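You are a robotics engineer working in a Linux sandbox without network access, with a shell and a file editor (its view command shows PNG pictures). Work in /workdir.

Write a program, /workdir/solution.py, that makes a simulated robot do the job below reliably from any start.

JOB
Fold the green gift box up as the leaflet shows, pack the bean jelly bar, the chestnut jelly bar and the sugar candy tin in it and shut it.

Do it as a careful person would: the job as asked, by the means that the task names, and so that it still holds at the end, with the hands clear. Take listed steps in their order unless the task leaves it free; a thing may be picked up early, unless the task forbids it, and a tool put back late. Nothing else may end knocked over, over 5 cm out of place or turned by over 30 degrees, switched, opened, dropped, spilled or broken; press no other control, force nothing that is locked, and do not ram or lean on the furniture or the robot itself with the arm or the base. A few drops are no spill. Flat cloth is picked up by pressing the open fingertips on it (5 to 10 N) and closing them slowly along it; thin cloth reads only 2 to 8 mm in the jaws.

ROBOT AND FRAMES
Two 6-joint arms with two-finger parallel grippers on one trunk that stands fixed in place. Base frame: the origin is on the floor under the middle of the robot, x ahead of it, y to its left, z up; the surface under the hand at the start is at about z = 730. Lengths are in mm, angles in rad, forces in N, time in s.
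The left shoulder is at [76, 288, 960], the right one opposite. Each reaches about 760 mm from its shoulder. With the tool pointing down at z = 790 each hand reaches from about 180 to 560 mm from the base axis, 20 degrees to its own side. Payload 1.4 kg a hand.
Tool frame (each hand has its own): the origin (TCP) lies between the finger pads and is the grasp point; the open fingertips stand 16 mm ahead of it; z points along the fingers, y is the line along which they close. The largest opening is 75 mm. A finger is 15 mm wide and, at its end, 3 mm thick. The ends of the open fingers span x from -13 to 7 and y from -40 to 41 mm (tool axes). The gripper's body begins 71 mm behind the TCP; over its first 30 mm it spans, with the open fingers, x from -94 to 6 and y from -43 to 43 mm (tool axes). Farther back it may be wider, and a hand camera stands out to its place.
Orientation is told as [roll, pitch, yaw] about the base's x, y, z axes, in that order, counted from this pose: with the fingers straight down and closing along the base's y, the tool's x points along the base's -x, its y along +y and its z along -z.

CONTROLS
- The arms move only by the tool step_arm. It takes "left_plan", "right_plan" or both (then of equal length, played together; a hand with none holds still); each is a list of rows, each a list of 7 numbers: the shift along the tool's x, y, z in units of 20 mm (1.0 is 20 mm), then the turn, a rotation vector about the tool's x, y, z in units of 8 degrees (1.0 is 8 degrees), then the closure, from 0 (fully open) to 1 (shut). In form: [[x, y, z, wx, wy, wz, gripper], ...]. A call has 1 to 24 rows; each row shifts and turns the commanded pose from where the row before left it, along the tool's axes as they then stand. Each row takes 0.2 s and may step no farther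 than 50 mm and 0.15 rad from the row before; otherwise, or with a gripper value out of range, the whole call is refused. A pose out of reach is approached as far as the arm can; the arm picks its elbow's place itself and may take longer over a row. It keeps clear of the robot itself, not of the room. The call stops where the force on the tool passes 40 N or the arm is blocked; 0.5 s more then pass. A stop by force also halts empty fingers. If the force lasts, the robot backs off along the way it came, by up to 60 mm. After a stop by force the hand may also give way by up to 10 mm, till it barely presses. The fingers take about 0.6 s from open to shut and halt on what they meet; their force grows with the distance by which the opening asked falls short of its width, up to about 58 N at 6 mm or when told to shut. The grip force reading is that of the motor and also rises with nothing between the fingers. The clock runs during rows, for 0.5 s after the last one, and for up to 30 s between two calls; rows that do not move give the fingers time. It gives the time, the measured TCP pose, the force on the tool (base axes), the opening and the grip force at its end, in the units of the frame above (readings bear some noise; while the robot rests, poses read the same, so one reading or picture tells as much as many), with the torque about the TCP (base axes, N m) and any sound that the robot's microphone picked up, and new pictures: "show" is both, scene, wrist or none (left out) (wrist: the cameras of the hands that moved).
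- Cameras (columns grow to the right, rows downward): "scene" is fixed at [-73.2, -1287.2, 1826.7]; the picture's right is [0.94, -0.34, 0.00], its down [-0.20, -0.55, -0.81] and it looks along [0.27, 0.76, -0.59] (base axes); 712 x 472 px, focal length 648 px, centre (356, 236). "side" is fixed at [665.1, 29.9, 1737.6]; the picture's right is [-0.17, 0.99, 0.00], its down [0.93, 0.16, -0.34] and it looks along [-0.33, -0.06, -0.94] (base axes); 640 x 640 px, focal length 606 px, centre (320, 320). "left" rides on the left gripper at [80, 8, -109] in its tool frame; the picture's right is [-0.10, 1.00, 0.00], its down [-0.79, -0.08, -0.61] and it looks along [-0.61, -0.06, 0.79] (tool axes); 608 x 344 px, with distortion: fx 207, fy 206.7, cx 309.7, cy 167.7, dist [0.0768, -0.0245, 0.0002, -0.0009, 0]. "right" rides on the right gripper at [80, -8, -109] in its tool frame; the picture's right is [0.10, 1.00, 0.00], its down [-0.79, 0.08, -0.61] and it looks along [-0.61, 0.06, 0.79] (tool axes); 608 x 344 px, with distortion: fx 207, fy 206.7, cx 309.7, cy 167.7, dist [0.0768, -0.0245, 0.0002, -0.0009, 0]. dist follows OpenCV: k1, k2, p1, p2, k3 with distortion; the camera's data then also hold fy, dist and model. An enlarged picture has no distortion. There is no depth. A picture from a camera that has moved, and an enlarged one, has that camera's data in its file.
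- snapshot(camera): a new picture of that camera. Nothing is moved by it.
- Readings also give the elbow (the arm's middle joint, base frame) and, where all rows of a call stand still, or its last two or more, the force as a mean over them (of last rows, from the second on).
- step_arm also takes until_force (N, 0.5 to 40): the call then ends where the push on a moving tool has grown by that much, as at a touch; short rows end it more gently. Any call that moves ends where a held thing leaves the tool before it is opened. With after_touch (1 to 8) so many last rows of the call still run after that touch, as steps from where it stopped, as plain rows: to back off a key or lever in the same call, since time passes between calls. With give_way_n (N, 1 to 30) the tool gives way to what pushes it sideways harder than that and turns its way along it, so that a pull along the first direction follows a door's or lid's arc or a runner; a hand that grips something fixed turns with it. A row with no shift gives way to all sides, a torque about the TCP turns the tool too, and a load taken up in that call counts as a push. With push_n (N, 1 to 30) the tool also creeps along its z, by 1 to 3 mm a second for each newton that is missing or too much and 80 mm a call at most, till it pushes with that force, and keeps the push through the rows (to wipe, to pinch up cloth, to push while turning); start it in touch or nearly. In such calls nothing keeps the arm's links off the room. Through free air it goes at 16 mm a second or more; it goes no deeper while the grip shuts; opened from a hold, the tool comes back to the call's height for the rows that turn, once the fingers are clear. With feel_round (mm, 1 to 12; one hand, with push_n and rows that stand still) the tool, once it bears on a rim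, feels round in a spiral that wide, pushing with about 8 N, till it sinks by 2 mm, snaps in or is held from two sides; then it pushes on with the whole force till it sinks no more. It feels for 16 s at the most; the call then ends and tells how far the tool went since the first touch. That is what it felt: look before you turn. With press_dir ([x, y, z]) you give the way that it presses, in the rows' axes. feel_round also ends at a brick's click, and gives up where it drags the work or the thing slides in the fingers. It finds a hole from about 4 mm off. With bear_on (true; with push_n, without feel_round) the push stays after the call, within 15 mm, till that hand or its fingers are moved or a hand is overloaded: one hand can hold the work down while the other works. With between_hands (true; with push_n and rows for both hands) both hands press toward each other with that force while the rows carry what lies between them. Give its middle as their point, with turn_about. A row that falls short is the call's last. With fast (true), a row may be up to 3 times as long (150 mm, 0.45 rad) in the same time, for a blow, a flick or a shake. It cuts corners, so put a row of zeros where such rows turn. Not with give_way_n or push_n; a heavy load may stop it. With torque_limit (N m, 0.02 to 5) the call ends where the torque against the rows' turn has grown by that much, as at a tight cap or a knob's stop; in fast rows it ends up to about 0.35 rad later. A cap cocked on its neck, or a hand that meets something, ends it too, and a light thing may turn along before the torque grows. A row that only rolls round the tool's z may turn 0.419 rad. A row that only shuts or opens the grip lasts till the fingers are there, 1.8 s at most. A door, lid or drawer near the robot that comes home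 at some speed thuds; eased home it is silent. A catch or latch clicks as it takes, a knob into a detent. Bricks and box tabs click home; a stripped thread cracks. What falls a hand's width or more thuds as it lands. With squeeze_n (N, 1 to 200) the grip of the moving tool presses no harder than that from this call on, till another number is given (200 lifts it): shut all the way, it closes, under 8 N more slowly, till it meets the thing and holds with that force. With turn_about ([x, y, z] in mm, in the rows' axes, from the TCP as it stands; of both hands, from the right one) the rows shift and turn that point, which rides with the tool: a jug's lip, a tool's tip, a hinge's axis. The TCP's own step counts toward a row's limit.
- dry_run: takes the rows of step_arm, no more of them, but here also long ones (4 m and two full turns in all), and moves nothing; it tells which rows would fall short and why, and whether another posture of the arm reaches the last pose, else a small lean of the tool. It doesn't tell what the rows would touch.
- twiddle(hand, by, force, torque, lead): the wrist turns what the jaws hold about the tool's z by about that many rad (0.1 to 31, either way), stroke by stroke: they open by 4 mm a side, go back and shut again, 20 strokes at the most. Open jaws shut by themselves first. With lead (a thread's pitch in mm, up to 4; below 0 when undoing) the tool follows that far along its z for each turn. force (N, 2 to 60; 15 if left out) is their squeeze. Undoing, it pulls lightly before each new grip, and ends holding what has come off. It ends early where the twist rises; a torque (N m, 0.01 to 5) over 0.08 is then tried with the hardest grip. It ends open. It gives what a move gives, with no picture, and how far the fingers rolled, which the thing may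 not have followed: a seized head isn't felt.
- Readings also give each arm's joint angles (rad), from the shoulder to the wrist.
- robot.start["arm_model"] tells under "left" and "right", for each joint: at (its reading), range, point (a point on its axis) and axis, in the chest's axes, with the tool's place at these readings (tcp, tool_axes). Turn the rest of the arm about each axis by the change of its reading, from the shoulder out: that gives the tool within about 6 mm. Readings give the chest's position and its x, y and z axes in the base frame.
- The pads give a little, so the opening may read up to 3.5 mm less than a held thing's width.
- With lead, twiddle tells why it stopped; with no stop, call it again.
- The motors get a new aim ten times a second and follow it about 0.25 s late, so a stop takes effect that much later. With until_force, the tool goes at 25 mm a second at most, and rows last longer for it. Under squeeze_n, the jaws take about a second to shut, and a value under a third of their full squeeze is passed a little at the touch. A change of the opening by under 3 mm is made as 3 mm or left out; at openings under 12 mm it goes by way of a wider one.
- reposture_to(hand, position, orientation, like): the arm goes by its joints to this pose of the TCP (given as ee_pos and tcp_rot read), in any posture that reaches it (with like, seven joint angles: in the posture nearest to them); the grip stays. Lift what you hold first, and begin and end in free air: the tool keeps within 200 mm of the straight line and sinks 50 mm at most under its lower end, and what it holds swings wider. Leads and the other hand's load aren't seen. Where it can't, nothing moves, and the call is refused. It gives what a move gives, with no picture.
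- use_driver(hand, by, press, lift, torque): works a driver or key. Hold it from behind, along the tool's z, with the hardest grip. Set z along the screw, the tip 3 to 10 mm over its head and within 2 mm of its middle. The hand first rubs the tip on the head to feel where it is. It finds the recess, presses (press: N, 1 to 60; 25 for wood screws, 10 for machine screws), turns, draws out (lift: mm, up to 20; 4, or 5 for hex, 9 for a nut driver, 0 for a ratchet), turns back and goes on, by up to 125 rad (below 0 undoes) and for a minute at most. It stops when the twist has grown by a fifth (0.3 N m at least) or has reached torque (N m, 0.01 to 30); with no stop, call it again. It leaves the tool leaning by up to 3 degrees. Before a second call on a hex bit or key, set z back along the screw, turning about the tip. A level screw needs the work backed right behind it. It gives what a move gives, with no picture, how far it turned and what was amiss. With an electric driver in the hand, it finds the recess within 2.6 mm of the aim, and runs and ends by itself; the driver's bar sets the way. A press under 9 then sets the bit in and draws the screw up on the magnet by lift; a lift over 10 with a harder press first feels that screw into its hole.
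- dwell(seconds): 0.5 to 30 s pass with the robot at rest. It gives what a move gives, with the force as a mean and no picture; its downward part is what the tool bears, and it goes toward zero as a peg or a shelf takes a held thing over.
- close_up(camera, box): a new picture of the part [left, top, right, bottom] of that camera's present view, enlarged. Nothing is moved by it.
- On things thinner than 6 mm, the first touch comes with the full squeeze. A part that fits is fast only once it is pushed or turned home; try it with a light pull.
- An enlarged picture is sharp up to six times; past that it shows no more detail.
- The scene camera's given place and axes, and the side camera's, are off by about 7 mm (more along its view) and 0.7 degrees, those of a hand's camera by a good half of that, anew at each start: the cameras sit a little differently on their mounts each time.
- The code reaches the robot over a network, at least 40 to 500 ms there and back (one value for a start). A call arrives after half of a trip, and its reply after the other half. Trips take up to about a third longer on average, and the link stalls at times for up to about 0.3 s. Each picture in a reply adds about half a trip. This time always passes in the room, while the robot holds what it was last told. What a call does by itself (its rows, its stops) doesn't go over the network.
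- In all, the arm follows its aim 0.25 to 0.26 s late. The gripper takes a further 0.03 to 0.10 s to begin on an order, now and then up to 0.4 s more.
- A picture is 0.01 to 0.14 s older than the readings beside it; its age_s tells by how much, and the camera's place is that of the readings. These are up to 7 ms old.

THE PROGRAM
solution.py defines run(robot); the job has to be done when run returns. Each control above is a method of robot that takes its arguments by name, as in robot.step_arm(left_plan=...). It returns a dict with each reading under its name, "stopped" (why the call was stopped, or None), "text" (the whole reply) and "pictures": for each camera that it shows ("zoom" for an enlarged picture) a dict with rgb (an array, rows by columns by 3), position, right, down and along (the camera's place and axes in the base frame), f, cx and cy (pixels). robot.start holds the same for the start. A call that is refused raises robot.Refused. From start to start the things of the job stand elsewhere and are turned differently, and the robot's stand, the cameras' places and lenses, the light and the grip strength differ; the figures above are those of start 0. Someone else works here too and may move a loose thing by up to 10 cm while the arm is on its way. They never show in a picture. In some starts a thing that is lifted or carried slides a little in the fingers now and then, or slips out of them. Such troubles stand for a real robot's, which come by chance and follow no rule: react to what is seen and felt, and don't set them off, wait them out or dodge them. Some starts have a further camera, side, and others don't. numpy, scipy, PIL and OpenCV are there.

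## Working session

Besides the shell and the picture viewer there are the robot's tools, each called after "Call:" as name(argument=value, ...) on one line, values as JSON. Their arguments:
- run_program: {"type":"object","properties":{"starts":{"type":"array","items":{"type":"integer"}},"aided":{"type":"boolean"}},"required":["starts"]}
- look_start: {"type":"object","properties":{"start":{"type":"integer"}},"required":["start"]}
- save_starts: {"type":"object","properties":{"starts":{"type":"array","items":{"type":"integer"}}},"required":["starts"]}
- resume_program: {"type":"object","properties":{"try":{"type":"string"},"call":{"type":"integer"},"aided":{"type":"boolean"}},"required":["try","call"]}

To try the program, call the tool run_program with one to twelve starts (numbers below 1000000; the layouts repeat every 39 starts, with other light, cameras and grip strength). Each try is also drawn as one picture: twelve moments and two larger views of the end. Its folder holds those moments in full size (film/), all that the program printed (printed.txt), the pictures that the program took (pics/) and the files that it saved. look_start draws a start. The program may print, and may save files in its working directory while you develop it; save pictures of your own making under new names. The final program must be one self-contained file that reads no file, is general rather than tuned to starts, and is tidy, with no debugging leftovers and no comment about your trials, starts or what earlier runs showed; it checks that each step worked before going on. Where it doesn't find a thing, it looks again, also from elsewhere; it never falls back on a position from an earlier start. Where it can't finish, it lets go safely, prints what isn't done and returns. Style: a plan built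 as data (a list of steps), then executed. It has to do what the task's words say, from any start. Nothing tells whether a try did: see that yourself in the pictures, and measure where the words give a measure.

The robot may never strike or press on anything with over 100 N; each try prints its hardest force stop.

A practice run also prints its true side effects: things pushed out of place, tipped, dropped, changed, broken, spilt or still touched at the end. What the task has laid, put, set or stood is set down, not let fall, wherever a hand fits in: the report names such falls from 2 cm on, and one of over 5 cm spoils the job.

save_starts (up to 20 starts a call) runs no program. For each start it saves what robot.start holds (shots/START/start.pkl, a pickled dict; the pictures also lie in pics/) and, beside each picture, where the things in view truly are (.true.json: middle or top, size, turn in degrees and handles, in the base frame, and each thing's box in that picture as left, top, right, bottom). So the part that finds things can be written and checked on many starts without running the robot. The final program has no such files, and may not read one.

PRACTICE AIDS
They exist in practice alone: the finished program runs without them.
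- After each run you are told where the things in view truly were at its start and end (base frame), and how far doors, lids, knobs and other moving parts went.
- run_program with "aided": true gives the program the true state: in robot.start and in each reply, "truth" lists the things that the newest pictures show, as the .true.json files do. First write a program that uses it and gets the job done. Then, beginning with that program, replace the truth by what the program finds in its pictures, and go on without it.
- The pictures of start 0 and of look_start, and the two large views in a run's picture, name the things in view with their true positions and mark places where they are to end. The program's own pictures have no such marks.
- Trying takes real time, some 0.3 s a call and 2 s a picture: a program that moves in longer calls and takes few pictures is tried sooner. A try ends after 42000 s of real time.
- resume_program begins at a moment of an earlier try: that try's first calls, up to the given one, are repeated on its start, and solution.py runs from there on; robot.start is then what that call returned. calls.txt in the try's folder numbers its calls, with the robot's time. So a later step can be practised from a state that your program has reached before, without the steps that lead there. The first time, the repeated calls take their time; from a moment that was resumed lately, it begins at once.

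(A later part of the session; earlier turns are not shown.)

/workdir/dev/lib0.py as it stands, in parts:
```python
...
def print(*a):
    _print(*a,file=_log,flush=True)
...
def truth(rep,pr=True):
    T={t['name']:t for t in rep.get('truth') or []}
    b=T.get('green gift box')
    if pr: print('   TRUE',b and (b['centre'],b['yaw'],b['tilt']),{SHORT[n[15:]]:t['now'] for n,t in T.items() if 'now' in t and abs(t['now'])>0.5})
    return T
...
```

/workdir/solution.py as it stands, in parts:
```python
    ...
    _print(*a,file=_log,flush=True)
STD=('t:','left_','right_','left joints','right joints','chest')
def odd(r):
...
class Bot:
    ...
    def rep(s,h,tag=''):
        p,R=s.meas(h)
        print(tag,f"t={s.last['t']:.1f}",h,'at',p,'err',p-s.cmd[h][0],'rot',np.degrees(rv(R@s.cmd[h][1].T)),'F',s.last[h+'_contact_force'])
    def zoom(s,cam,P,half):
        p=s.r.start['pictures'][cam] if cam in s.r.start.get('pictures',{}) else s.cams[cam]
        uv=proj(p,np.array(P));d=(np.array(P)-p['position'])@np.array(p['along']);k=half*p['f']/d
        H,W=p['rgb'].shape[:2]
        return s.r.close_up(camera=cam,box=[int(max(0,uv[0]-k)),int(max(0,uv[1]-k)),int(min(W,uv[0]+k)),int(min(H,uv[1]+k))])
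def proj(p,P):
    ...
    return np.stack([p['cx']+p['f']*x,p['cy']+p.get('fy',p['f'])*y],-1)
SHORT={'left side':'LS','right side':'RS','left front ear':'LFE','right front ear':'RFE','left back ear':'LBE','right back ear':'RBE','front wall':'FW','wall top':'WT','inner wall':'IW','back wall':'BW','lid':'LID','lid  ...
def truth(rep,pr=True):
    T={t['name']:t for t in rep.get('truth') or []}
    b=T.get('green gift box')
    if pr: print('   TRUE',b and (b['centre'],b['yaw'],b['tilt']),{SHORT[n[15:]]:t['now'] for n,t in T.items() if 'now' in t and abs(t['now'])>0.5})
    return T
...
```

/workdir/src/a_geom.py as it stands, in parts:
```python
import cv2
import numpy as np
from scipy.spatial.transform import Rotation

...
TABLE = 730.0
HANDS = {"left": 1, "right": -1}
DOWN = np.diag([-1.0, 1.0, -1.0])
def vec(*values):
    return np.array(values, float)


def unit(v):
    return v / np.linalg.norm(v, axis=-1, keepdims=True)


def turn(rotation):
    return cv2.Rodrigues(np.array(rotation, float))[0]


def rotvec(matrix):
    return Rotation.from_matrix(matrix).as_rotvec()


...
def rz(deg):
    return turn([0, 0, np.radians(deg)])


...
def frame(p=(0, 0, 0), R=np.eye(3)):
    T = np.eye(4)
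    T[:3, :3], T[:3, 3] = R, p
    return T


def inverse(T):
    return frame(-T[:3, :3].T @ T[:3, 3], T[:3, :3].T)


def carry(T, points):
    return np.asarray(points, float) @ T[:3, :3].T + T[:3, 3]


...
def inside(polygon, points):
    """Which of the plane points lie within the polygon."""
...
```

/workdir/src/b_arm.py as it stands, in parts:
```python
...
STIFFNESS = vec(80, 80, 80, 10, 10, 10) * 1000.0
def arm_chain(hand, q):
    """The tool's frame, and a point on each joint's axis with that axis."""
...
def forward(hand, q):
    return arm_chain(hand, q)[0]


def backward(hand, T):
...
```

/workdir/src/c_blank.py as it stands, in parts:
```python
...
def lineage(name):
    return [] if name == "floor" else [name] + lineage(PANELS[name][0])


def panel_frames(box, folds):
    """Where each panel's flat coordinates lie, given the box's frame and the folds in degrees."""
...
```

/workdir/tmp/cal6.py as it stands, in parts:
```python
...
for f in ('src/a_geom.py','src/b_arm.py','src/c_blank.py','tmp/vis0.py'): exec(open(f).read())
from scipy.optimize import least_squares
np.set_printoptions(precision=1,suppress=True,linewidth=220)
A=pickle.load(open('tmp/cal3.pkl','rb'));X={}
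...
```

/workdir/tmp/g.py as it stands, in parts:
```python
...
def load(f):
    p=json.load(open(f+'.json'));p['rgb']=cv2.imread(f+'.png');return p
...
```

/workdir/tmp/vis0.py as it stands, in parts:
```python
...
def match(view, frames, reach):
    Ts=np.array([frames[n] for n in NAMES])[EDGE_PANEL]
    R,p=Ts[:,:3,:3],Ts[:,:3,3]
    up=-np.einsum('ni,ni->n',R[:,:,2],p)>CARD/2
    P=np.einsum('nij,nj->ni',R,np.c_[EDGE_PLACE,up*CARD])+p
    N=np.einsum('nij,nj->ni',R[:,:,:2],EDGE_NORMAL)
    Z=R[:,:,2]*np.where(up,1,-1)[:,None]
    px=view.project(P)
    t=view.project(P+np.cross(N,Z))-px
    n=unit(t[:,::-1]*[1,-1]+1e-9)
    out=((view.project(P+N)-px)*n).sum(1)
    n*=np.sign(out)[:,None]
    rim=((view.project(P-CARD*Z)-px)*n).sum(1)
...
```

View /workdir/tmp/a.png

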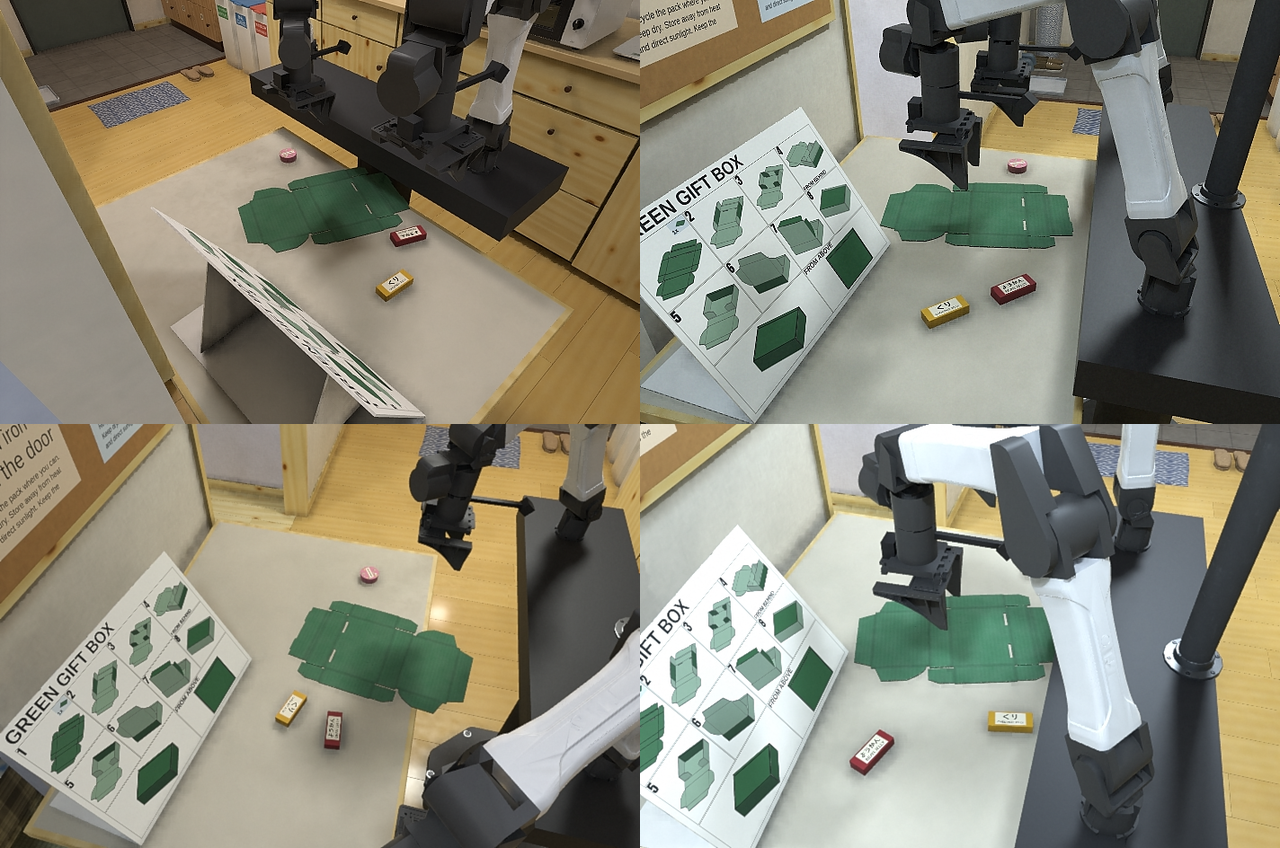

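```bash
cd /workdir; cat >> src/b_arm.py <<'EOF'
SAG = np.radians([0, 0.07, 0.04, 0.35, 0.4, 0])
PLAY = np.radians([0, 0, 0, 0.09, 0.06, 0])
FRICTION = np.radians([0.1, 0.27, 0.22, 0.09, 0.14, 0.15])
TIP = vec(1, 0, 16)
JAWS = 75.0


def droop(hand, q):
    """How far the links hang beyond their motors under their own weight."""
    T, points, axes = arm_chain(hand, q)
    centres = np.vstack([(points[1:4] + points[2:5]) / 2, carry(T, [(-44, 0, -150), (-40, 0, -90)])])
    levers = centres[:, None] - points
    torques = (axes[:, 1] * levers[..., 0] - axes[:, 0] * levers[..., 1]) * np.tri(5, 6, 1)
    torque = vec(1.2, 0.9, 0.45, 0.35, 0.6) @ torques * 0.00981
    return SAG * (torque - vec(0, 8.5, 4.2, 0, 0, 0)) + PLAY * np.tanh(torque / 0.05)


def read_frame(reply, hand):
    return frame(reply[hand + "_ee_pos"], Rotation.from_euler("xyz", reply[hand + "_tcp_rot"]).as_matrix() @ DOWN)


def camera_frame(picture):
    axes = np.array([picture["right"], picture["down"], picture["along"]]).T
    return frame(picture["position"], Rotation.from_matrix(axes).as_matrix())


def corners(xs, ys, zs):
    return np.array([(x, y, z) for x in xs for y in ys for z in zs], float)


def hand_pieces(gap):
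    """The gripper as convex pieces, in tool axes."""
    sections = [((-5, 7), 3, 17), ((-24, 7), 8, -11), ((-60, 7), 26, -52), ((-90, 7), 29, -74)]
    pieces = [corners((-94, 7), (-44, 44), (-101, -62)), corners((-75, -13), (-31, 31), (-200, -101))]
    for s in (-1, 1):
        rings = [corners(xs, (s * gap / 2, s * (gap / 2 + thick)), [z]) for xs, thick, z in sections]
        pieces += [np.vstack(pair) for pair in zip(rings, rings[1:])]
    return pieces


class Arm:
    """One arm, with the errors that lie between its readings and the truth."""

    def __init__(self, hand, reply):
        self.hand = hand
        self.errors = np.zeros(15)  # joint offsets, shift of the foot, shift and turn of the camera
        self.command = read_frame(reply, hand)
        self.read_mount = inverse(self.command) @ camera_frame(reply["pictures"][hand])
        self.heading = np.zeros(6)
        self.adrift = True

    def tool(self, q, errors=None):
        e = self.errors if errors is None else errors
        return frame(e[6:9]) @ forward(self.hand, q + e[:6] + droop(self.hand, q))

    def mount(self, errors=None):
        e = self.errors if errors is None else errors
        return self.read_mount @ frame(e[9:12], turn(e[12:15]))

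    def motors(self, T, force=np.zeros(3), point=TIP):
        """The motor angles that bring the tool to T and make it push with that force at that point."""
        q = backward(self.hand, frame(-self.errors[6:9]) @ T)
        reached, points, axes = arm_chain(self.hand, q)
        torque = np.cross(axes, carry(reached, point) - points) @ force
        q = q - self.errors[:6]
        return q - droop(self.hand, q) + torque * (1 / STIFFNESS + SAG / 1000)


EOF
cat > src/d_vision.py <<'EOF'
# ---------------------------------------------------------------- seeing the blank

class View:
    """A picture freed of distortion, with its camera's frame and the part of it that shows the room."""

    def __init__(self, picture):
        rgb = picture["rgb"]
        self.focal = vec(picture["f"], picture.get("fy") or picture["f"])
        self.centre = vec(picture["cx"], picture["cy"])
        self.camera = camera_frame(picture)
        self.clear = np.ones(rgb.shape[:2], np.float32)
        if picture.get("dist") is not None:
            K = np.vstack([np.c_[np.diag(self.focal), self.centre], [0, 0, 1]])
            maps = cv2.initUndistortRectifyMap(K, vec(*picture["dist"]), None, K, rgb.shape[1::-1], cv2.CV_32FC1)
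            rgb, self.clear = (cv2.remap(image, *maps, cv2.INTER_LINEAR) for image in (rgb, self.clear))
        self.clear = cv2.erode(self.clear, np.ones((5, 5), np.uint8), borderValue=0)
        self.rgb = cv2.GaussianBlur(rgb.astype(np.float32), (0, 0), 0.7)
        self.excess = self.rgb[..., 1] - self.rgb[..., 0]
        self.green = self.excess / (self.rgb[..., 1] + self.rgb[..., 0] + 12)
        self.doubt = vec(0.7, 0.7, 0.7, 0.003, 0.003, 0.003)

    def project(self, points):
        return points[..., :2] / np.maximum(points[..., 2:], 5) * self.focal + self.centre

    def pixels(self, points):
        return self.project(carry(inverse(self.camera), points))

    def rays(self, pixels):
        return np.c_[(pixels - self.centre) / self.focal, np.ones(len(pixels))]

    def hide(self, piece, margin):
        """Mask a convex thing, given by its corners in the base frame."""
        points = carry(inverse(self.camera), piece)
        if points[:, 2].max() > 5:
            hull = cv2.convexHull(self.project(points).astype(np.int32))
            cv2.fillConvexPoly(self.clear, hull, 0)
            cv2.polylines(self.clear, [hull], True, 0, 2 * margin)


def sample(image, pixels):
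    grid = pixels.astype(np.float32).reshape(len(pixels), -1, 2)
    values = cv2.remap(image, grid[..., 0], grid[..., 1], cv2.INTER_LINEAR)
    return values.reshape(pixels.shape[:-1] + image.shape[2:])


def card_depth(frames, rays):
    """The depth of the nearest green face along each ray; frames are in camera axes."""
    depth = np.full(len(rays), np.inf)
    for name, T in frames.items():
        eye, directions = inverse(T)[:3, 3], rays @ T[:3, :3]
        reach = ((CARD if eye[2] > CARD / 2 else 0) - eye[2]) / (directions[:, 2] + 1e-12)
        hit = (reach > 0) & inside(PANELS[name][3], eye[:2] + reach[:, None] * directions[:, :2])
        depth = np.where(hit, np.minimum(depth, reach), depth)
    return depth


Edges = namedtuple("Edges", "panel point normal offset found")


def match_edges(view, camera, frames, reach, chosen=slice(None)):
    """For each cut edge that should show, how many pixels off it the green ends."""
    frames = {name: inverse(camera) @ T for name, T in frames.items()}
    panel = EDGE_PANEL[chosen]
    stack = np.array([frames[name] for name in NAMES])[panel]
    R, origin = stack[:, :3, :3], stack[:, :3, 3]
    upper = -(R[:, :, 2] * origin).sum(1) > CARD / 2
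    point = np.einsum("nij,nj->ni", R, np.c_[EDGE_PLACE[chosen], upper * CARD]) + origin
    outward = np.einsum("nij,nj->ni", R[:, :, :2], EDGE_NORMAL[chosen])
    facing = R[:, :, 2] * np.where(upper, 1, -1)[:, None]
    pixel = view.project(point)
    normal = unit((view.project(point + np.cross(outward, facing)) - pixel)[:, ::-1] * (1, -1) + 1e-9)
    breadth = ((view.project(point + outward) - pixel) * normal).sum(1)
    normal *= np.sign(breadth)[:, None]
    rim = ((view.project(point - CARD * facing) - pixel) * normal).sum(1)
    beyond = card_depth(frames, view.rays(pixel + 3.5 * normal))
    shows = ((point[:, 2] > 20) & (np.abs(breadth) > 0.15)
             & (np.minimum(sample(view.clear, pixel - 3 * normal), sample(view.clear, pixel + 3 * normal)) > 0.99)
             & (card_depth(frames, view.rays(pixel)) > point[:, 2] - 1)
             & (np.isinf(beyond) | (rim > 1.5) & (beyond > point[:, 2] + 8)))
    steps = np.arange(-reach - 2, reach + 2.1, 0.5)
    line = pixel[:, None] + steps[:, None] * normal[:, None]
    excess, green, clear = (sample(image, line) for image in (view.excess, view.green, view.clear))
    drop = excess[:, 2:-6] - excess[:, 6:-2]
    ends = ((green[:, :-8] > 0.13) & (np.minimum(green[:, 6:-2], green[:, 8:]) < 0.65 * green[:, :-8])
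            & (drop > 3) & (np.minimum(clear[:, :-8], clear[:, 8:]) > 0.99))
    ends = ends[:, 1:-1] & (drop[:, 1:-1] >= np.maximum(drop[:, :-2], drop[:, 2:]))
    steps = steps[5:-5]
    rows, best = np.arange(len(ends)), np.where(ends, np.abs(steps), np.inf).argmin(1)
    a, b, c = (drop[rows, best + k] for k in range(3))
    offset = steps[best] + 0.25 * (a - c) / np.minimum(a - 2 * b + c, -1e-6)
    return Edges(*(values[shows] for values in (panel, point, normal, offset, ends[rows, best])))


CARRIED_BY = np.array([[crease in lineage(name) for crease in CREASES] for name in NAMES])
Fit = namedtuple("Fit", "box folds cameras weights hits misses")


def fit_blank(views, box, folds, box_doubt, fold_doubt, reaches):
    """Fit the box's place, its folds and small camera errors to the edges in the views."""
    doubt = np.concatenate([box_doubt, np.radians(fold_doubt)] + [view.doubt for view in views])
    change = np.zeros(len(doubt))

    def state():
        moved = frame(box[:3, 3] + change[:3], turn(change[3:6]) @ box[:3, :3])
        bent = {name: folds[name] + np.degrees(d) for name, d in zip(CREASES, change[6:20])}
        return moved, bent, [view.camera @ frame(d[:3], turn(d[3:]))
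                             for view, d in zip(views, change[20:].reshape(-1, 6))]

    for reach in reaches:
        moved, bent, cameras = state()
        frames = panel_frames(moved, bent)
        pivots = np.array([carry(frames[name], PANELS[name][1]) for name in CREASES])
        axes = np.array([frames[name][:3, :3] @ PANELS[name][2] for name in CREASES])
        matches = [match_edges(view, camera, frames, reach) for view, camera in zip(views, cameras)]
        blocks = []
        for k, (view, camera, edges) in enumerate(zip(views, cameras, matches)):
            point = edges.point[edges.found]
            slope = edges.normal[edges.found] * view.focal / point[:, 2:]
            slope = np.c_[slope, -(slope * point[:, :2]).sum(1) / point[:, 2]]
            place, pull = carry(camera, point), slope @ camera[:3, :3].T
            block = np.zeros((len(point), len(change)))
            block[:, :6] = np.c_[pull, np.cross(place - moved[:3, 3], pull)]
            block[:, 6:20] = ((np.cross(axes, place[:, None] - pivots) * pull[:, None]).sum(2)
                              * CARRIED_BY[edges.panel[edges.found]])
            block[:, 20 + 6 * k:26 + 6 * k] = -np.c_[slope, np.cross(point, slope)]
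            blocks.append(block)
        J, offset = np.vstack(blocks), np.concatenate([edges.offset[edges.found] for edges in matches])
        step, scale = np.zeros(len(change)), max(0.5, reach / 5)
        for spread in (4 * scale, 2 * scale, scale, scale):
            weight = 0.1 / (spread ** 2 + (offset - J @ step) ** 2)
            weights = J.T @ (J * weight[:, None])
            step = np.linalg.solve(weights + np.diag(doubt ** -2), J.T @ (weight * offset) - change / doubt ** 2)
        change += step
    panel = np.concatenate([edges.panel for edges in matches])
    close = np.concatenate([edges.found & (np.abs(edges.offset) < 1.2) for edges in matches])
    hits, misses = (np.bincount(panel[which], minlength=len(NAMES)) for which in (close, ~close))
    return Fit(*state(), weights, hits, misses)


def scan_fold(views, box, folds, crease, angles):
    """The angle of one crease at which the edges that it carries agree best with the views."""
    chosen = CARRIED_BY[EDGE_PANEL, CREASES.index(crease)]
    scores = []
    for angle in angles:
        frames = panel_frames(box, {**folds, crease: angle})
        matches = [match_edges(view, view.camera, frames, 4, chosen) for view in views]
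        scores.append(sum(np.where(m.found, 1 - np.abs(m.offset) / 3, -0.5).sum() for m in matches))
    return float(angles[int(np.argmax(scores))])


# ---------------------------------------------------------------- calibration

FINGER_BACK = [(11, 3.9), (5, 4.8), (-2, 6.2), (-10, 7.7), (-20, 11.7), (-30, 16.0), (-40, 20.3), (-48, 23.5)]


def finger_marks(arm, views):
    """Rays to the outline of the open fingers, with the tool points and directions that they measure."""
    image = np.mean([view.rgb[..., 1] + view.excess for view in views], 0)
    marks = [(vec(6, s * (JAWS / 2 + thick), z), vec(0, s, 0)) for s in (-1, 1) for z, thick in FINGER_BACK]
    marks += [(vec(5, s * (JAWS / 2 + 1.5), 17.3), vec(0, 0, 1)) for s in (-1, 1)]
    steps, found = np.arange(-7, 7, 0.1), []
    for point, direction in marks:
        line = views[0].project(carry(inverse(arm.mount()), point + steps[:, None] * direction))
        profile = cv2.GaussianBlur(sample(image, line), (1, 0), sigmaX=0.1, sigmaY=4).ravel()
        found.append((point, line[5 + np.argmax(profile[10:] - profile[:-10])], direction))
    return found


def calibrate(arms, sightings, box, marks):
    """Find both arms' errors and the box's place from camera poses measured against the flat blank."""
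    doubt = np.r_[np.radians([1, 0.7, 0.8, 4, 2.5, 2.5]), 20, 8, 8, 4, 4, 4, np.radians([0.3] * 3)]
    doubt = np.r_[doubt, doubt, 100, 100, 1]

    def placed(x):
        return frame(box[:3, 3] + (x[30], x[31], 0), turn([0, 0, x[32]]) @ box[:3, :3])

    def residuals(x):
        errors = dict(zip(HANDS, (x[:15], x[15:30])))
        parts = []
        for view, relative, root in sightings:
            arm, e = arms[view.hand], errors[view.hand]
            slip = inverse(placed(x) @ relative) @ arm.tool(view.joints, e) @ arm.mount(e)
            parts.append(root @ np.r_[slip[:3, 3], rotvec(slip[:3, :3])])
        for view, found in marks:
            to_camera = inverse(arms[view.hand].mount(errors[view.hand]))
            point, pixel, direction = (np.array(column) for column in zip(*found))
            along = np.where(direction[:, 2:] > 0, (0, 1, 0), (0, 0, -1) + 0.35 * direction)
            seen = view.project(carry(to_camera, point))
            normal = unit((view.project(carry(to_camera, point + along)) - seen)[:, ::-1] * (1, -1))
            parts.append(((pixel - seen) * normal).sum(1) / 0.4)
        return np.concatenate(parts + [x / doubt])

    start = np.r_[arms["left"].errors, arms["right"].errors, 0, 0, 0]
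    result = least_squares(residuals, start, x_scale=doubt, loss="soft_l1", f_scale=2, max_nfev=30)
    arms["left"].errors, arms["right"].errors = result.x[:15], result.x[15:30]
    misfit = np.linalg.norm(result.fun[:6 * len(sightings)].reshape(-1, 6), axis=1)
    return placed(result.x), misfit


EOF
cat > src/e_rig.py <<'EOF'
# ---------------------------------------------------------------- moving and looking

class Unfinished(Exception):
    """A step could not be done."""


# A place for a point of the tool, with the tool's axes, the jaws' gap and the force to push with.
Aim = namedtuple("Aim", "place axes gap force point")


def aim(base, place, yaw=0.0, lean=(0, 0), gap=0.0, force=(0, 0, 0), finger=0):
    """An aim given in the frame base; lean tips the wrist toward its x and y, finger picks a pad by its side."""
    axes = turn(np.radians([-lean[1], lean[0], 0])) @ rz(yaw) @ DOWN
    return Aim(carry(base, place), base[:3, :3] @ axes, gap, base[:3, :3] @ vec(*force), TIP + (0, finger * gap / 2, 0))


def tool_frame(target):
    return frame(target.place - target.axes @ target.point, target.axes)


def blend(a, b, t):
    mixed = Aim(*(x + (y - x) * t for x, y in zip(a, b)))
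    angles = [Rotation.from_matrix(target.axes @ DOWN).as_euler("XYZ") for target in (a, b)]
    return mixed._replace(axes=Rotation.from_euler("XYZ", angles[0] + (angles[1] - angles[0]) * t).as_matrix() @ DOWN)


def raised(target, height):
    """The same aim without its push, at least that high over the table."""
    return target._replace(place=vec(*target.place[:2], max(target.place[2], TABLE + height)), force=np.zeros(3))


WORLD = frame((0, 0, TABLE))


class Rig:
    """The robot, moved by where its hands truly are."""

    def __init__(self, robot):
        self.robot, self.reply = robot, robot.start
        self.arms = {hand: Arm(hand, robot.start) for hand in HANDS}
        self.aims = {hand: self.reached(hand) for hand in HANDS}
        self.clicks = 0

    def joints(self, hand):
        return backward(hand, read_frame(self.reply, hand))

    def tool(self, hand):
        return self.arms[hand].tool(self.joints(hand))

    def gap(self, hand):
        return float(np.clip(self.reply[hand + "_grip_width"], 0, JAWS))

    def reached(self, hand):
        T = self.tool(hand)
        return Aim(carry(T, TIP), T[:3, :3], self.gap(hand), np.zeros(3), TIP)

    def row_count(self, hand, a, b, speed):
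        swing = np.abs(backward(hand, tool_frame(b)) - backward(hand, tool_frame(a)))
        seconds = max(np.linalg.norm(b.place - a.place) / speed,
                      np.linalg.norm(rotvec(a.axes.T @ b.axes)) / 0.6, swing[5] / 0.6, swing[:3].max() / 0.7,
                      np.linalg.norm(b.force - a.force) / 15, abs(b.gap - a.gap) / (2 * speed))
        return max(1, int(np.ceil(seconds / 0.2)))

    def rows(self, hand, targets):
        arm, rows = self.arms[hand], []
        before = arm.motors(tool_frame(self.aims[hand]), self.aims[hand].force, self.aims[hand].point)
        for target in targets:
            q = arm.motors(tool_frame(target), target.force, target.point)
            arm.heading = np.clip(arm.heading + (q - before) / FRICTION, -1, 1)
            step = inverse(arm.command) @ forward(hand, q + FRICTION * arm.heading)
            shift, twist = step[:3, 3], rotvec(step[:3, :3])
            shift *= min(1, 49 / (np.linalg.norm(shift) + 1e-9))
            twist *= min(1, 0.148 / (np.linalg.norm(twist) + 1e-9))
            rows.append(np.r_[shift / 20, np.degrees(twist) / 8, np.clip(1 - target.gap / JAWS, 0, 1)].tolist())
            arm.command, before = arm.command @ frame(shift, turn(twist)), q
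        return rows

    def move(self, paths, speed=120.0, **options):
        """Take each hand through its aims, together, easing in and out. True if nothing stopped them."""
        tracks = {hand: [] for hand in paths}
        for stage in zip(*paths.values()):
            starts = [tracks[hand][-1] if tracks[hand] else self.aims[hand] for hand in paths]
            count = max(self.row_count(*leg, speed) for leg in zip(paths, starts, stage))
            for hand, a, b in zip(paths, starts, stage):
                tracks[hand] += [blend(a, b, (k + 1) / count) for k in range(count)]
        length = len(next(iter(tracks.values())))
        for part in np.array_split(np.arange(length), int(np.ceil(length / 21))):
            plans = {}
            for hand, track in tracks.items():
                targets = [blend(self.aims[hand], track[part[0]], 0.35)] + [track[k] for k in part]
                targets[-1:] = [blend(targets[-2], targets[-1], t) for t in (0.6, 0.9, 1)]
                plans[hand + "_plan"] = self.rows(hand, targets)
                self.aims[hand] = targets[-1]
            self.reply = self.robot.step_arm(**plans, **options)
            self.clicks += "click" in self.reply["text"]
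            halted = [hand for hand in paths if self.reply["stopped"] or f"{hand} hand out of reach" in self.reply["text"]]
            for hand in halted:
                self.arms[hand].command, self.arms[hand].adrift = read_frame(self.reply, hand), True
                self.aims[hand] = self.reached(hand)._replace(gap=self.aims[hand].gap)
            if halted:
                return False
        return True

    def anchor(self, hand):
        """In free air, make the robot's own command equal to the one that is kept here."""
        arm = self.arms[hand]
        if arm.adrift:
            angles = Rotation.from_matrix(arm.command[:3, :3] @ DOWN).as_euler("xyz")
            try:
                self.reply = self.robot.reposture_to(hand=hand, position=arm.command[:3, 3].tolist(),
                                                     orientation=angles.tolist(), like=self.reply[hand + "_joint angles"])
                arm.adrift = False
            except self.robot.Refused:
                pass

    def wait(self, seconds):
        self.reply = self.robot.dwell(seconds=seconds)
        self.clicks += "click" in self.reply["text"]

    def view(self, hand, margin=3):
        """A picture from that hand's camera, with the hands masked."""
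        arm = self.arms[hand]
        view = View(self.robot.snapshot(camera=hand)["pictures"][hand])
        view.hand, view.joints = hand, backward(hand, view.camera @ inverse(arm.read_mount))
        view.camera = arm.tool(view.joints) @ arm.mount()
        for other in HANDS:
            own = other == hand
            pieces = hand_pieces(self.gap(other)) + ([] if own else [corners((-20, 100), (-22, 22), (-150, -95))])
            for piece in pieces:
                view.hide(carry(arm.tool(view.joints) if own else self.tool(other), piece), margin if own else 2 * margin)
        if self.aims[hand].force.any():
            view.doubt = 3 * view.doubt
        return view


EOF
python3 - <<'EOF'
s=open('/workdir/src/a_geom.py').read()
s=s.replace('import cv2\n','from collections import namedtuple\n\nimport cv2\n').replace('from scipy.spatial','from scipy.optimize import least_squares\nfrom scipy.spatial')
s=s.replace("return Rotation.from_matrix(matrix).as_rotvec()","return cv2.Rodrigues(np.ascontiguousarray(matrix))[0].ravel()")
open('/workdir/src/a_geom.py','w').write(s)
EOF
cat > tmp/cal7.py <<'EOF'
import pickle,time
for f in ('a_geom','b_arm','c_blank','d_vision','e_rig'): exec(open(f'src/{f}.py').read())
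np.set_printoptions(precision=1,suppress=True,linewidth=220)
print(rotvec(turn([1e-6,2e-6,0]))*1e6, rotvec(turn([1e-4,2e-5,0]))*1e6)
FLAT=dict.fromkeys(CREASES,0.)
A=pickle.load(open('tmp/cal3.pkl','rb'))
for s in (17,3,15):
    st,data=pickle.load(open(f'runs/017_start{s}/cal.pkl','rb'))
    b=st['truth'][0];box=frame((*b['centre'][:2],730),rz(b['yaw']+90))
    arms={h:Arm(h,st) for h in HANDS};S={}
    for h in HANDS:
        S[h]=[]
        for d,a in zip([d for d in data if d['h']==h],A[s,h]):
            if not(a['rms']<.5 and not a['short'] and np.degrees(abs(a['q']-a['qc'])).max()<.7 and abs(np.degrees(a['qc']-a['qp'])[2])<45 and np.degrees(a['q'][2])>62): continue
            v=View(d['pic']);v.hand=h;v.joints=a['q']
            for p in hand_pieces(75): v.hide(carry(v.camera@inverse(arms[h].read_mount),p),10)
            v.camera=a['cam'];v.doubt=v.doubt*30
            f=fit_blank([v],box,FLAT,[1e-6]*6,[1e-4]*14,(6,3,3))
            W=np.linalg.inv(np.linalg.inv(f.weights[20:,20:]+1e-6*np.eye(6))+np.diag(vec(.4,.4,.4,.002,.002,.002)**2))
            S[h].append((v,inverse(box)@f.cameras[0],np.linalg.cholesky(W).T))
    for n in (4,6,20):
        for a in arms.values(): a.errors=np.zeros(15)
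        t=time.time();sg=S['left'][:n]+S['right'][:n]
        B,mis=calibrate(arms,sg,box,[])
        for it in range(2):
            B,mis=calibrate(arms,sg,B,[(S[h][0][0],finger_marks(arms[h],[x[0] for x in S[h][:n]])) for h in HANDS])
        print(s,n,'box',B[:3,3]-box[:3,3],np.degrees(rotvec(B[:3,:3]@box[:3,:3].T))[2].round(1),'mis',mis.max().round(1),'%.1fs'%(time.time()-t))
        for h,a in arms.items():
            e=np.array([carry(rel@inverse(a.mount()),TIP)-carry(inverse(B)@a.tool(v.joints),TIP) for v,rel,_ in S[h]])
            print('   ',h[0],np.degrees(a.errors[:6]),a.errors[6:12],'rms',np.sqrt((e**2).mean(0)),'tip0',carry(inverse(B)@a.tool(S[h][-1][0].joints),TIP))
EOF
python3 tmp/cal7.py
```

```text
[0. 0. 0.] [100.  20.   0.]
17 4 box [-15.9   0.8   0. ] -1.0 mis 2.4 1.5s
    l [ 0.9  0.2  0.7  7.3 -0.8  0.3] [18.4  1.4 -4.   0.   3.1  2.4] rms [1.  0.5 0.8] tip0 [-60.3 130.5  92.2]
    r [-0.4 -0.   0.6 -1.1  0.3 -2.7] [-18.4  -1.4   2.    3.7   3.8   2.8] rms [0.6 1.  0.5] tip0 [-42.2   3.2  72.2]
17 6 box [-16.1   0.6   0. ] -0.9 mis 2.5 2.2s
    l [ 0.9  0.2  0.8  7.4 -0.9  0.2] [19.   1.9 -4.6 -0.4  3.3  1.8] rms [0.8 0.4 0.7] tip0 [-60.  130.8  91.5]
    r [-0.4 -0.   0.6 -1.2  0.2 -2.7] [-19.   -1.9   2.4   3.8   3.7   3.5] rms [0.8 0.9 0.6] tip0 [-42.4   3.3  72.5]
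17 20 box [-16.    0.2   0. ] -0.7 mis 3.3 4.9s
    l [ 0.9 -0.   0.7  7.6 -1.   0.5] [18.5  1.7 -5.8 -0.6  3.1  2.1] rms [0.7 0.4 0.6] tip0 [-60.  131.3  91.4]
    r [-0.4 -0.2  0.6 -1.   0.4 -2.3] [-18.5  -1.7   0.8   4.6   3.7   3.3] rms [0.6 0.7 0.5] tip0 [-41.9   3.8  72.6]
3 4 box [ 6.7 -4.3  0. ] -0.9 mis 2.9 1.3s
    l [-0.3 -0.3 -0.1 -3.   0.1 -2.4] [-4.3 -2.9  0.7 -0.6 -6.7  1.6] rms [0.4 0.6 0.7] tip0 [-160.6   25.5  106.4]
    r [ 0.2 -0.1  0.6 -0.1 -3.5  0.1] [ 4.3  2.9  2.  -1.6 -1.7 -0.5] rms [0.8 0.5 1.1] tip0 [-21.8 -33.   67.6]
3 6 box [ 6.8 -4.   0. ] -0.9 mis 3.8 1.8s
    l [-0.3 -0.3 -0.1 -3.   0.1 -2.6] [-4.7 -2.7  0.8 -0.8 -6.6  1.7] rms [0.3 0.6 0.7] tip0 [-160.5   25.5  106.5]
    r [ 0.1  0.   0.9 -0.6 -3.2  0.1] [ 4.7  2.7  3.5 -1.  -1.8 -0.3] rms [0.8 0.6 0.9] tip0 [-21.3 -33.2  67.3]
3 20 box [ 6.3 -4.2  0. ] -0.8 mis 4.1 4.2s
    l [-0.3 -0.2 -0.1 -3.1  0.1 -2.4] [-5.2 -2.7  1.3 -0.7 -6.3  1.4] rms [0.3 0.6 0.7] tip0 [-160.6   25.9  106.6]
    r [ 0.2 -0.2  1.1 -0.6 -3.2  0.1] [ 5.2  2.6  2.2 -0.7 -1.6 -0.5] rms [0.7 0.5 0.8] tip0 [-21.2 -32.8  67.3]
15 4 box [15.8 -1.3  0. ] -0.2 mis 2.9 1.4s
    l [ 0.2  0.1  0.1 -2.6  0.   1.4] [ 5.5  0.6  3.3  0.4  0.5 -4.5] rms [0.8 1.  0.8] tip0 [ 29.    6.6 127.3]
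    r [-0.1 -0.5  0.3 -4.3 -1.4 -1.4] [-5.5 -0.6  1.3  1.2  2.9  1.6] rms [0.6 0.9 0.6] tip0 [-65.3 -22.7 102.2]
15 6 box [14.7 -1.5  0. ] -0.1 mis 2.9 1.8s
    l [ 0.2  0.1  0.5 -2.9  0.1  1.6] [ 5.  -0.2  4.5  0.5  0.6 -4.6] rms [0.7 0.9 0.7] tip0 [ 28.6   6.6 127.5]
    r [-0.1 -0.8  0.9 -4.6 -1.5 -1.3] [-5.   0.2  1.7  1.   2.7  1.7] rms [0.6 0.7 0.7] tip0 [-65.5 -23.5 101.6]
15 20 box [12.2 -1.   0. ] 0.1 mis 3.7 4.4s
    l [-0.1 -0.3  1.  -3.1  0.2  2. ] [ 5.5  1.4  4.1  0.5  1.  -4.9] rms [0.8 0.6 0.7] tip0 [ 28.5   6.7 127. ]
    r [ 0.2 -0.7  0.8 -4.6 -1.4 -1.4] [-5.5 -1.4  1.9  1.3  2.7  1.6] rms [0.5 0.7 0.5] tip0 [-64.9 -23.5 101.9]
```

```bash
cd /workdir
cat >> src/d_vision.py <<'EOF'
# ---------------------------------------------------------------- the table from above

CELL = 4.0
MAP_X, MAP_Y = np.meshgrid(np.arange(40, 1000, CELL), np.arange(-620, 800, CELL), indexing="ij")
FLAT = dict.fromkeys(CREASES, 0.0)
FIXED = np.full(20, 1e-5)


def from_above(view, image, height):
    """An image of the view laid out on a level plane over the table."""
    points = carry(inverse(view.camera), np.dstack([MAP_X, MAP_Y, np.full_like(MAP_X, TABLE + height)]))
    return sample(image, np.where(points[..., 2:] > 20, view.project(points), -9))


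def search_blank(view):
    """The likeliest places of the flat blank in one view, best first."""
    seen = from_above(view, np.where(view.green > 0.13, 1, -1).astype(np.float32) * view.clear, CARD)
    half, places = 66, []
    seen = np.pad(seen, half)
    for yaw in range(0, 360, 6):
        shape = np.zeros((2 * half + 1,) * 2, np.float32)
        for panel in PANELS.values():
            outline = panel[3] @ rz(yaw)[:2, :2].T / CELL + half
            cv2.fillPoly(shape, [np.round(outline[:, ::-1]).astype(np.int32)], 1)
        scores = cv2.matchTemplate(seen, 2 * shape - cv2.dilate(shape, np.ones((11, 11))), cv2.TM_CCORR)
        cell = np.unravel_index(scores.argmax(), scores.shape)
        places.append((scores[cell], frame((MAP_X[cell], MAP_Y[cell], TABLE), rz(yaw))))
    peaks = [place for k, place in enumerate(places) if place[0] >= max(places[k - 1][0], places[k - 59][0])]
    return [box for _, box in sorted(peaks, key=lambda place: -place[0])[:3]]


def sight_blank(view, boxes):
    """The camera's pose against the flat blank and that pose's weight, or None where no guess fits."""
    view.doubt = vec(20, 20, 20, 0.08, 0.08, 0.08)
    reaches = (30, 24, 20, 16, 12, 8, 6, 4, 3, 3)
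    fit = max((fit_blank([view], box, FLAT, FIXED[:6], FIXED[6:], reaches) for box in boxes),
              key=lambda fit: fit.hits.sum() - fit.misses.sum())
    if fit.hits.sum() < max(70, 4 * fit.misses.sum()):
        return None
    spread = np.linalg.inv(fit.weights[20:, 20:] + np.diag(view.doubt ** -2)) + np.diag([0.4 ** 2] * 3 + [0.002 ** 2] * 3)
    return view, inverse(fit.box) @ fit.cameras[0], np.linalg.cholesky(np.linalg.inv(spread)).T


EOF
cat > src/f_job.py <<'EOF'
# ---------------------------------------------------------------- the job

OTHER = {"left": "right", "right": "left"}


def sided(hand, base, place, yaw=0.0, lean=(0, 0), gap=0.0, force=(0, 0, 0), finger=0):
    """An aim written for the left hand, mirrored for the right one."""
    s = HANDS[hand]
    return aim(base, vec(*place) * (1, s, 1), s * yaw, (lean[0], s * lean[1]), gap, vec(*force) * (1, s, 1), s * finger)


class Job:
    def __init__(self, robot):
        self.rig = Rig(robot)
        self.box, self.folds = None, dict(FLAT)

    def move(self, speed=120.0, options=None, **paths):
        return self.rig.move(paths, speed, **(options or {}))

    def travel(self, height=75, **targets):
        """Go up, across at that height and down to the targets."""
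        paths = {hand: [raised(self.rig.aims[hand], height), raised(target, height), target]
                 for hand, target in targets.items()}
        return self.move(160, **paths)

    def park(self, *hands):
        self.travel(**{hand: sided(hand, WORLD, (350, 270, 220), 0, (12, 20), JAWS) for hand in hands})
        for hand in hands:
            self.rig.anchor(hand)

    def survey(self):
        """Find the blank and use it as a target to learn where the hands truly are."""
        rig = self.rig
        self.park(*HANDS)
        sightings, views = [], {hand: [rig.view(hand, 10)] for hand in HANDS}
        for hand in HANDS:
            sighting = sight_blank(views[hand][0], search_blank(views[hand][0]))
            if sighting:
                sightings.append(sighting)
        view, relative, _ = sightings[0]
        T = view.camera @ inverse(relative)
        self.box = frame((T[0, 3], T[1, 3], TABLE), rz(np.degrees(np.arctan2(T[1, 0], T[0, 0]))))
        self.box, _ = calibrate(rig.arms, sightings, self.box, [])
        middle = frame(np.clip(carry(self.box, (30, 0, 0)), (370, -70, TABLE), (430, 70, TABLE)))
        poses = [((0, 100, 130), 0, (15, 10)), ((-20, 70, 100), -75, (0, -5)), ((20, -10, 90), -15, (-20, 30)),
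                 ((-10, 50, 100), 55, (5, 25))]
        for hand in HANDS:
            for place, yaw, lean in poses:
                self.move(160, **{hand: [sided(hand, middle, place, yaw, lean, JAWS)]})
                view = rig.view(hand, 10)
                views[hand].append(view)
                sighting = sight_blank(view, [self.box]) or sight_blank(view, search_blank(view))
                if sighting:
                    sightings.append(sighting)
            self.park(hand)
        self.box, _ = calibrate(rig.arms, sightings, self.box, [])
        for _ in range(2):
            marks = [(views[hand][0], finger_marks(rig.arms[hand], views[hand])) for hand in HANDS]
            self.box, misfit = calibrate(rig.arms, sightings, self.box, marks)
        rig.aims = {hand: rig.reached(hand) for hand in HANDS}
        log('misfit', misfit)

    def look(self, hands, loose=None, shifted=6.0):
        """Measure the box anew from these hands; loose gives the range of each crease that may have moved far."""
        views = [self.rig.view(hand) for hand in hands]
        box_doubt = vec(shifted, shifted, 0.5, 0.004, 0.004, shifted / 100)
        for crease, (low, high) in (loose or {}).items():
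            self.folds[crease] = scan_fold(views, self.box, self.folds, crease, np.arange(low, high + 1, 4))
        fit = fit_blank(views, self.box, self.folds, box_doubt, np.full(len(CREASES), 4.0), (10, 7, 5, 3, 3))
        self.box, self.folds = fit.box, fit.folds
        show(self, views, fit)
        return fit


EOF
cat > dev/harness.py <<'EOF'
# ---- dev harness
import pickle, base64, time
np.set_printoptions(precision=1,suppress=True,linewidth=200)
_log=open('log.txt','w')
def log(*a): print(*a,file=_log,flush=True)
SHORT={'left side':'LS','right side':'RS','left front ear':'LFE','right front ear':'RFE','left back ear':'LBE','right back ear':'RBE','front wall':'FW','wall top':'WT','inner wall':'IW','back wall':'BW','lid':'LID','lid flap':'FLAP','left lid wing':'LW','right lid wing':'RW'}
STD=('t:','left_','right_','left joints','right joints','chest','truth','picture','Picture')
class Spy:
    n=0;truth={};fresh={}
    def __init__(s,r): s._r=r;s.start=r.start;s.Refused=r.Refused
    def __getattr__(s,k):
        def f(**kw):
            r=getattr(s._r,k)(**kw)
            if k!='dry_run': Spy.n+=1
            if k not in('snapshot','close_up'):
                for l in r['text'].split('\n'):
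                    if not l.startswith(STD): log('   !!',Spy.n,l[:250])
            for t in r.get('truth') or []: Spy.truth[t['name']]=t;Spy.fresh[t['name']]=Spy.n
            return r
        return f
def show(job,views,fit):
    ims=[]
    fr=panel_frames(fit.box,fit.folds)
    for v,c in zip(views,fit.cameras):
        im=cv2.resize(np.clip(v.rgb*1.25,0,255).astype(np.uint8),None,fx=2,fy=2,interpolation=cv2.INTER_CUBIC);e=match_edges(v,c,fr,3)
        for q,o in zip(v.project(e.point),e.found&(abs(e.offset)<1.2)): cv2.circle(im,tuple(np.round(q*2+.5).astype(int)),1,(255,255,0) if o else (255,0,0),-1)
        cv2.putText(im,str(Spy.n),(210,30),0,1,(255,0,255),2);ims.append(im[:560,200:1016])
    cv2.imwrite(f'look_{Spy.n:03d}.jpg',np.hstack(ims)[...,::-1])
    tr=lambda n:Spy.truth['green gift box '+n]['now'] if Spy.fresh.get('green gift box '+n,-9)>=Spy.n-len(views) else None
    b=Spy.truth.get('green gift box')
    log(f'  look {Spy.n} hit {fit.hits.sum()}/{fit.misses.sum()} box',fit.box[:3,3],np.degrees(rotvec(fit.box[:3,:3])),b and (b['centre'],b['yaw']+90,b['tilt']),' '.join(f"{SHORT[n]}{a:.0f}"+(f"({tr(n):.0f})" if tr(n) is not None else '') for n,a in fit.folds.items() if abs(a)>2.5 or abs(tr(n) or 0)>2.5))
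def where(job,h,tag=''):
    r=job.rig;a=r.aims[h];I=inverse(job.box)
    log('  ',tag,Spy.n,h,'at',carry(I,carry(r.tool(h),a.point)),'aim',carry(I,a.place),'F',I[:3,:3]@r.reply[h+'_contact_force'],'gap',r.gap(h))
def ck(job,name):
    robot,job.rig.robot=job.rig.robot,None
    rig=dict(job.rig.__dict__);job.rig.robot=robot
    rig['arms']={h:dict(a.__dict__) for h,a in rig['arms'].items()};rig['aims']={h:tuple(a) for h,a in rig['aims'].items()};rig.pop('reply');rig.pop('robot')
    pickle.dump((Spy.n,rig,{k:v for k,v in job.__dict__.items() if k not in('rig','views')}),open(f'ck_{name}.pkl','wb'));log('== ck',name,Spy.n,'t',job.rig.reply['t'])
def begin(robot):
    job=Job(Spy(robot))
    if CK:
        import zlib
        Spy.n,rig,d=pickle.loads(zlib.decompress(base64.b64decode(CK)));job.__dict__.update(d)
        for h,a in rig.pop('arms').items(): job.rig.arms[h].__dict__.update(a)
        rig['aims']={h:Aim(*a) for h,a in rig['aims'].items()};job.rig.__dict__.update(rig)
    return job
def zoom(job,cam='scene',at=(0,0,30),half=170):
    v=View(job.rig.robot.start['pictures'][cam]) if cam in job.rig.robot.start.get('pictures',{}) else job.__dict__.get('_cam'+cam)
    if v is None: v=job.__dict__['_cam'+cam]=View(job.rig.robot.snapshot(camera=cam)['pictures'][cam])
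    P=carry(job.box,at);uv=v.pixels(P);k=half*v.focal[0]/carry(inverse(v.camera),P)[2];H,W=v.clear.shape
    r=job.rig.robot.close_up(camera=cam,box=[int(max(0,uv[0]-k)),int(max(0,uv[1]-k*.7)),int(min(W,uv[0]+k)),int(min(H,uv[1]+k*.7))])
    job.__dict__.pop('_cam'+cam,None);job.rig.robot.start.setdefault('pictures',{})
    _cams[cam]=v
    im=r['pictures']['zoom']['rgb'][...,::-1].copy();cv2.putText(im,str(Spy.n),(10,30),0,1,(255,0,255),2);cv2.imwrite(f'look_{Spy.n:03d}.jpg',im)
_cams={}
EOF
python3 - <<'EOF'
s=open('/workdir/dev/harness.py').read()
a=s.index('def zoom');s=s[:a]+'''_cams={}
def zoom(job,cam='scene',at=(0,0,30),half=170):
    if cam not in _cams: _cams[cam]=View(job.rig.robot.snapshot(camera=cam)['pictures'][cam])
    v=_cams[cam];P=carry(job.box,at);uv=v.pixels(P);k=half*v.focal[0]/carry(inverse(v.camera),P)[2];H,W=v.clear.shape
    r=job.rig.robot.close_up(camera=cam,box=[int(max(0,uv[0]-k)),int(max(0,uv[1]-k*.7)),int(min(W,uv[0]+k)),int(min(H,uv[1]+k*.7))])
    im=r['pictures']['zoom']['rgb'][...,::-1].copy();cv2.putText(im,str(Spy.n),(10,30),0,1,(255,0,255),2);cv2.imwrite(f'look_{Spy.n:03d}.jpg',im)
    b=Spy.truth.get('green gift box')
    log('  zoom',Spy.n,b and (b['centre'],b['yaw']+90,b['tilt']),' '.join(f"{SHORT[n[15:]]}{t['now']:.0f}" for n,t in Spy.truth.items() if abs(t.get('now',0))>1.5 and Spy.fresh[n]==Spy.n))
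'''
open('/workdir/dev/harness.py','w').write(s)
EOF
cat > mk.sh <<'EOF'
#!/bin/bash
# mk.sh dev/xN.py [ck.pkl]
{ cat src/[a-y]_*.py dev/harness.py; python3 - "$2" <<'PY'
import sys,base64,zlib,pickle
f=sys.argv[1]
print('CK=',repr(base64.b64encode(zlib.compress(open(f,'rb').read())) if f else None))
if f: print('resume at',f.split('/')[1],pickle.load(open(f,'rb'))[0],file=sys.stderr)
PY
cat $1; } > solution.py; python3 -m py_compile solution.py
EOF
cat > w.sh <<'EOF'
#!/bin/bash
# w.sh cols width n1 n2 ... : montage of look_N.jpg of the latest run (or $R)
d=${R:-$(ls -d runs/* | tail -1)}; c=$1; w=$2; shift; shift
python3 - $d $c $w "$@" <<'PY'
import sys,glob,cv2,numpy as np
d,c,w=sys.argv[1],int(sys.argv[2]),int(sys.argv[3])
fs=[f'{d}/look_{int(n):03d}.jpg' for n in sys.argv[4:]] or sorted(glob.glob(d+'/look_*.jpg'))
ims=[]
for f in fs:
    i=cv2.imread(f);ims+=np.hsplit(i,i.shape[1]//816) if i.shape[1]%816==0 else [i]
ims=[cv2.resize(i,(w,int(w*.69)),interpolation=cv2.INTER_AREA) for i in ims]
while len(ims)%c: ims.append(ims[0]*0)
cv2.imwrite('tmp/a.png',np.vstack([np.hstack(ims[i:i+c]) for i in range(0,len(ims),c)]))
PY
EOF
chmod +x mk.sh w.sh
cat > dev/x1.py <<'EOF'
def run(robot):
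    job=begin(robot);job.survey()
    for h,a in job.rig.arms.items(): log(h,np.degrees(a.errors[:6]),a.errors[6:12])
    ck(job,'cal')
    # one-hand drag test: turn to yaw 0, y 0
    for it in range(2):
        h='right';goal=frame((400,0,730))
        job.travel(**{h:sided(h,job.box,(0,0,15),0,(0,0),JAWS)})
        job.move(40,**{h:[sided(h,job.box,(0,0,3),0,(0,0),JAWS),sided(h,job.box,(0,0,3),0,(0,0),JAWS,(0,0,-6))]});where(job,h,'press')
        job.move(60,**{h:[sided(h,goal,(0,0,3),0,(0,0),JAWS,(0,0,-6))]});where(job,h,'dragged')
        job.travel(**{h:sided(h,goal,(20,50,130),0,(20,15),JAWS)})
        job.box=goal;v=job.rig.view(h);s=sight_blank(v,[job.box]+search_blank(v));T=v.camera@inverse(s[1])
        job.box=frame((T[0,3],T[1,3],730),rz(np.degrees(np.arctan2(T[1,0],T[0,0]))));job.look([h])
    ck(job,'placed')
EOF
./mk.sh dev/x1.py
```

```text
(no output)
```

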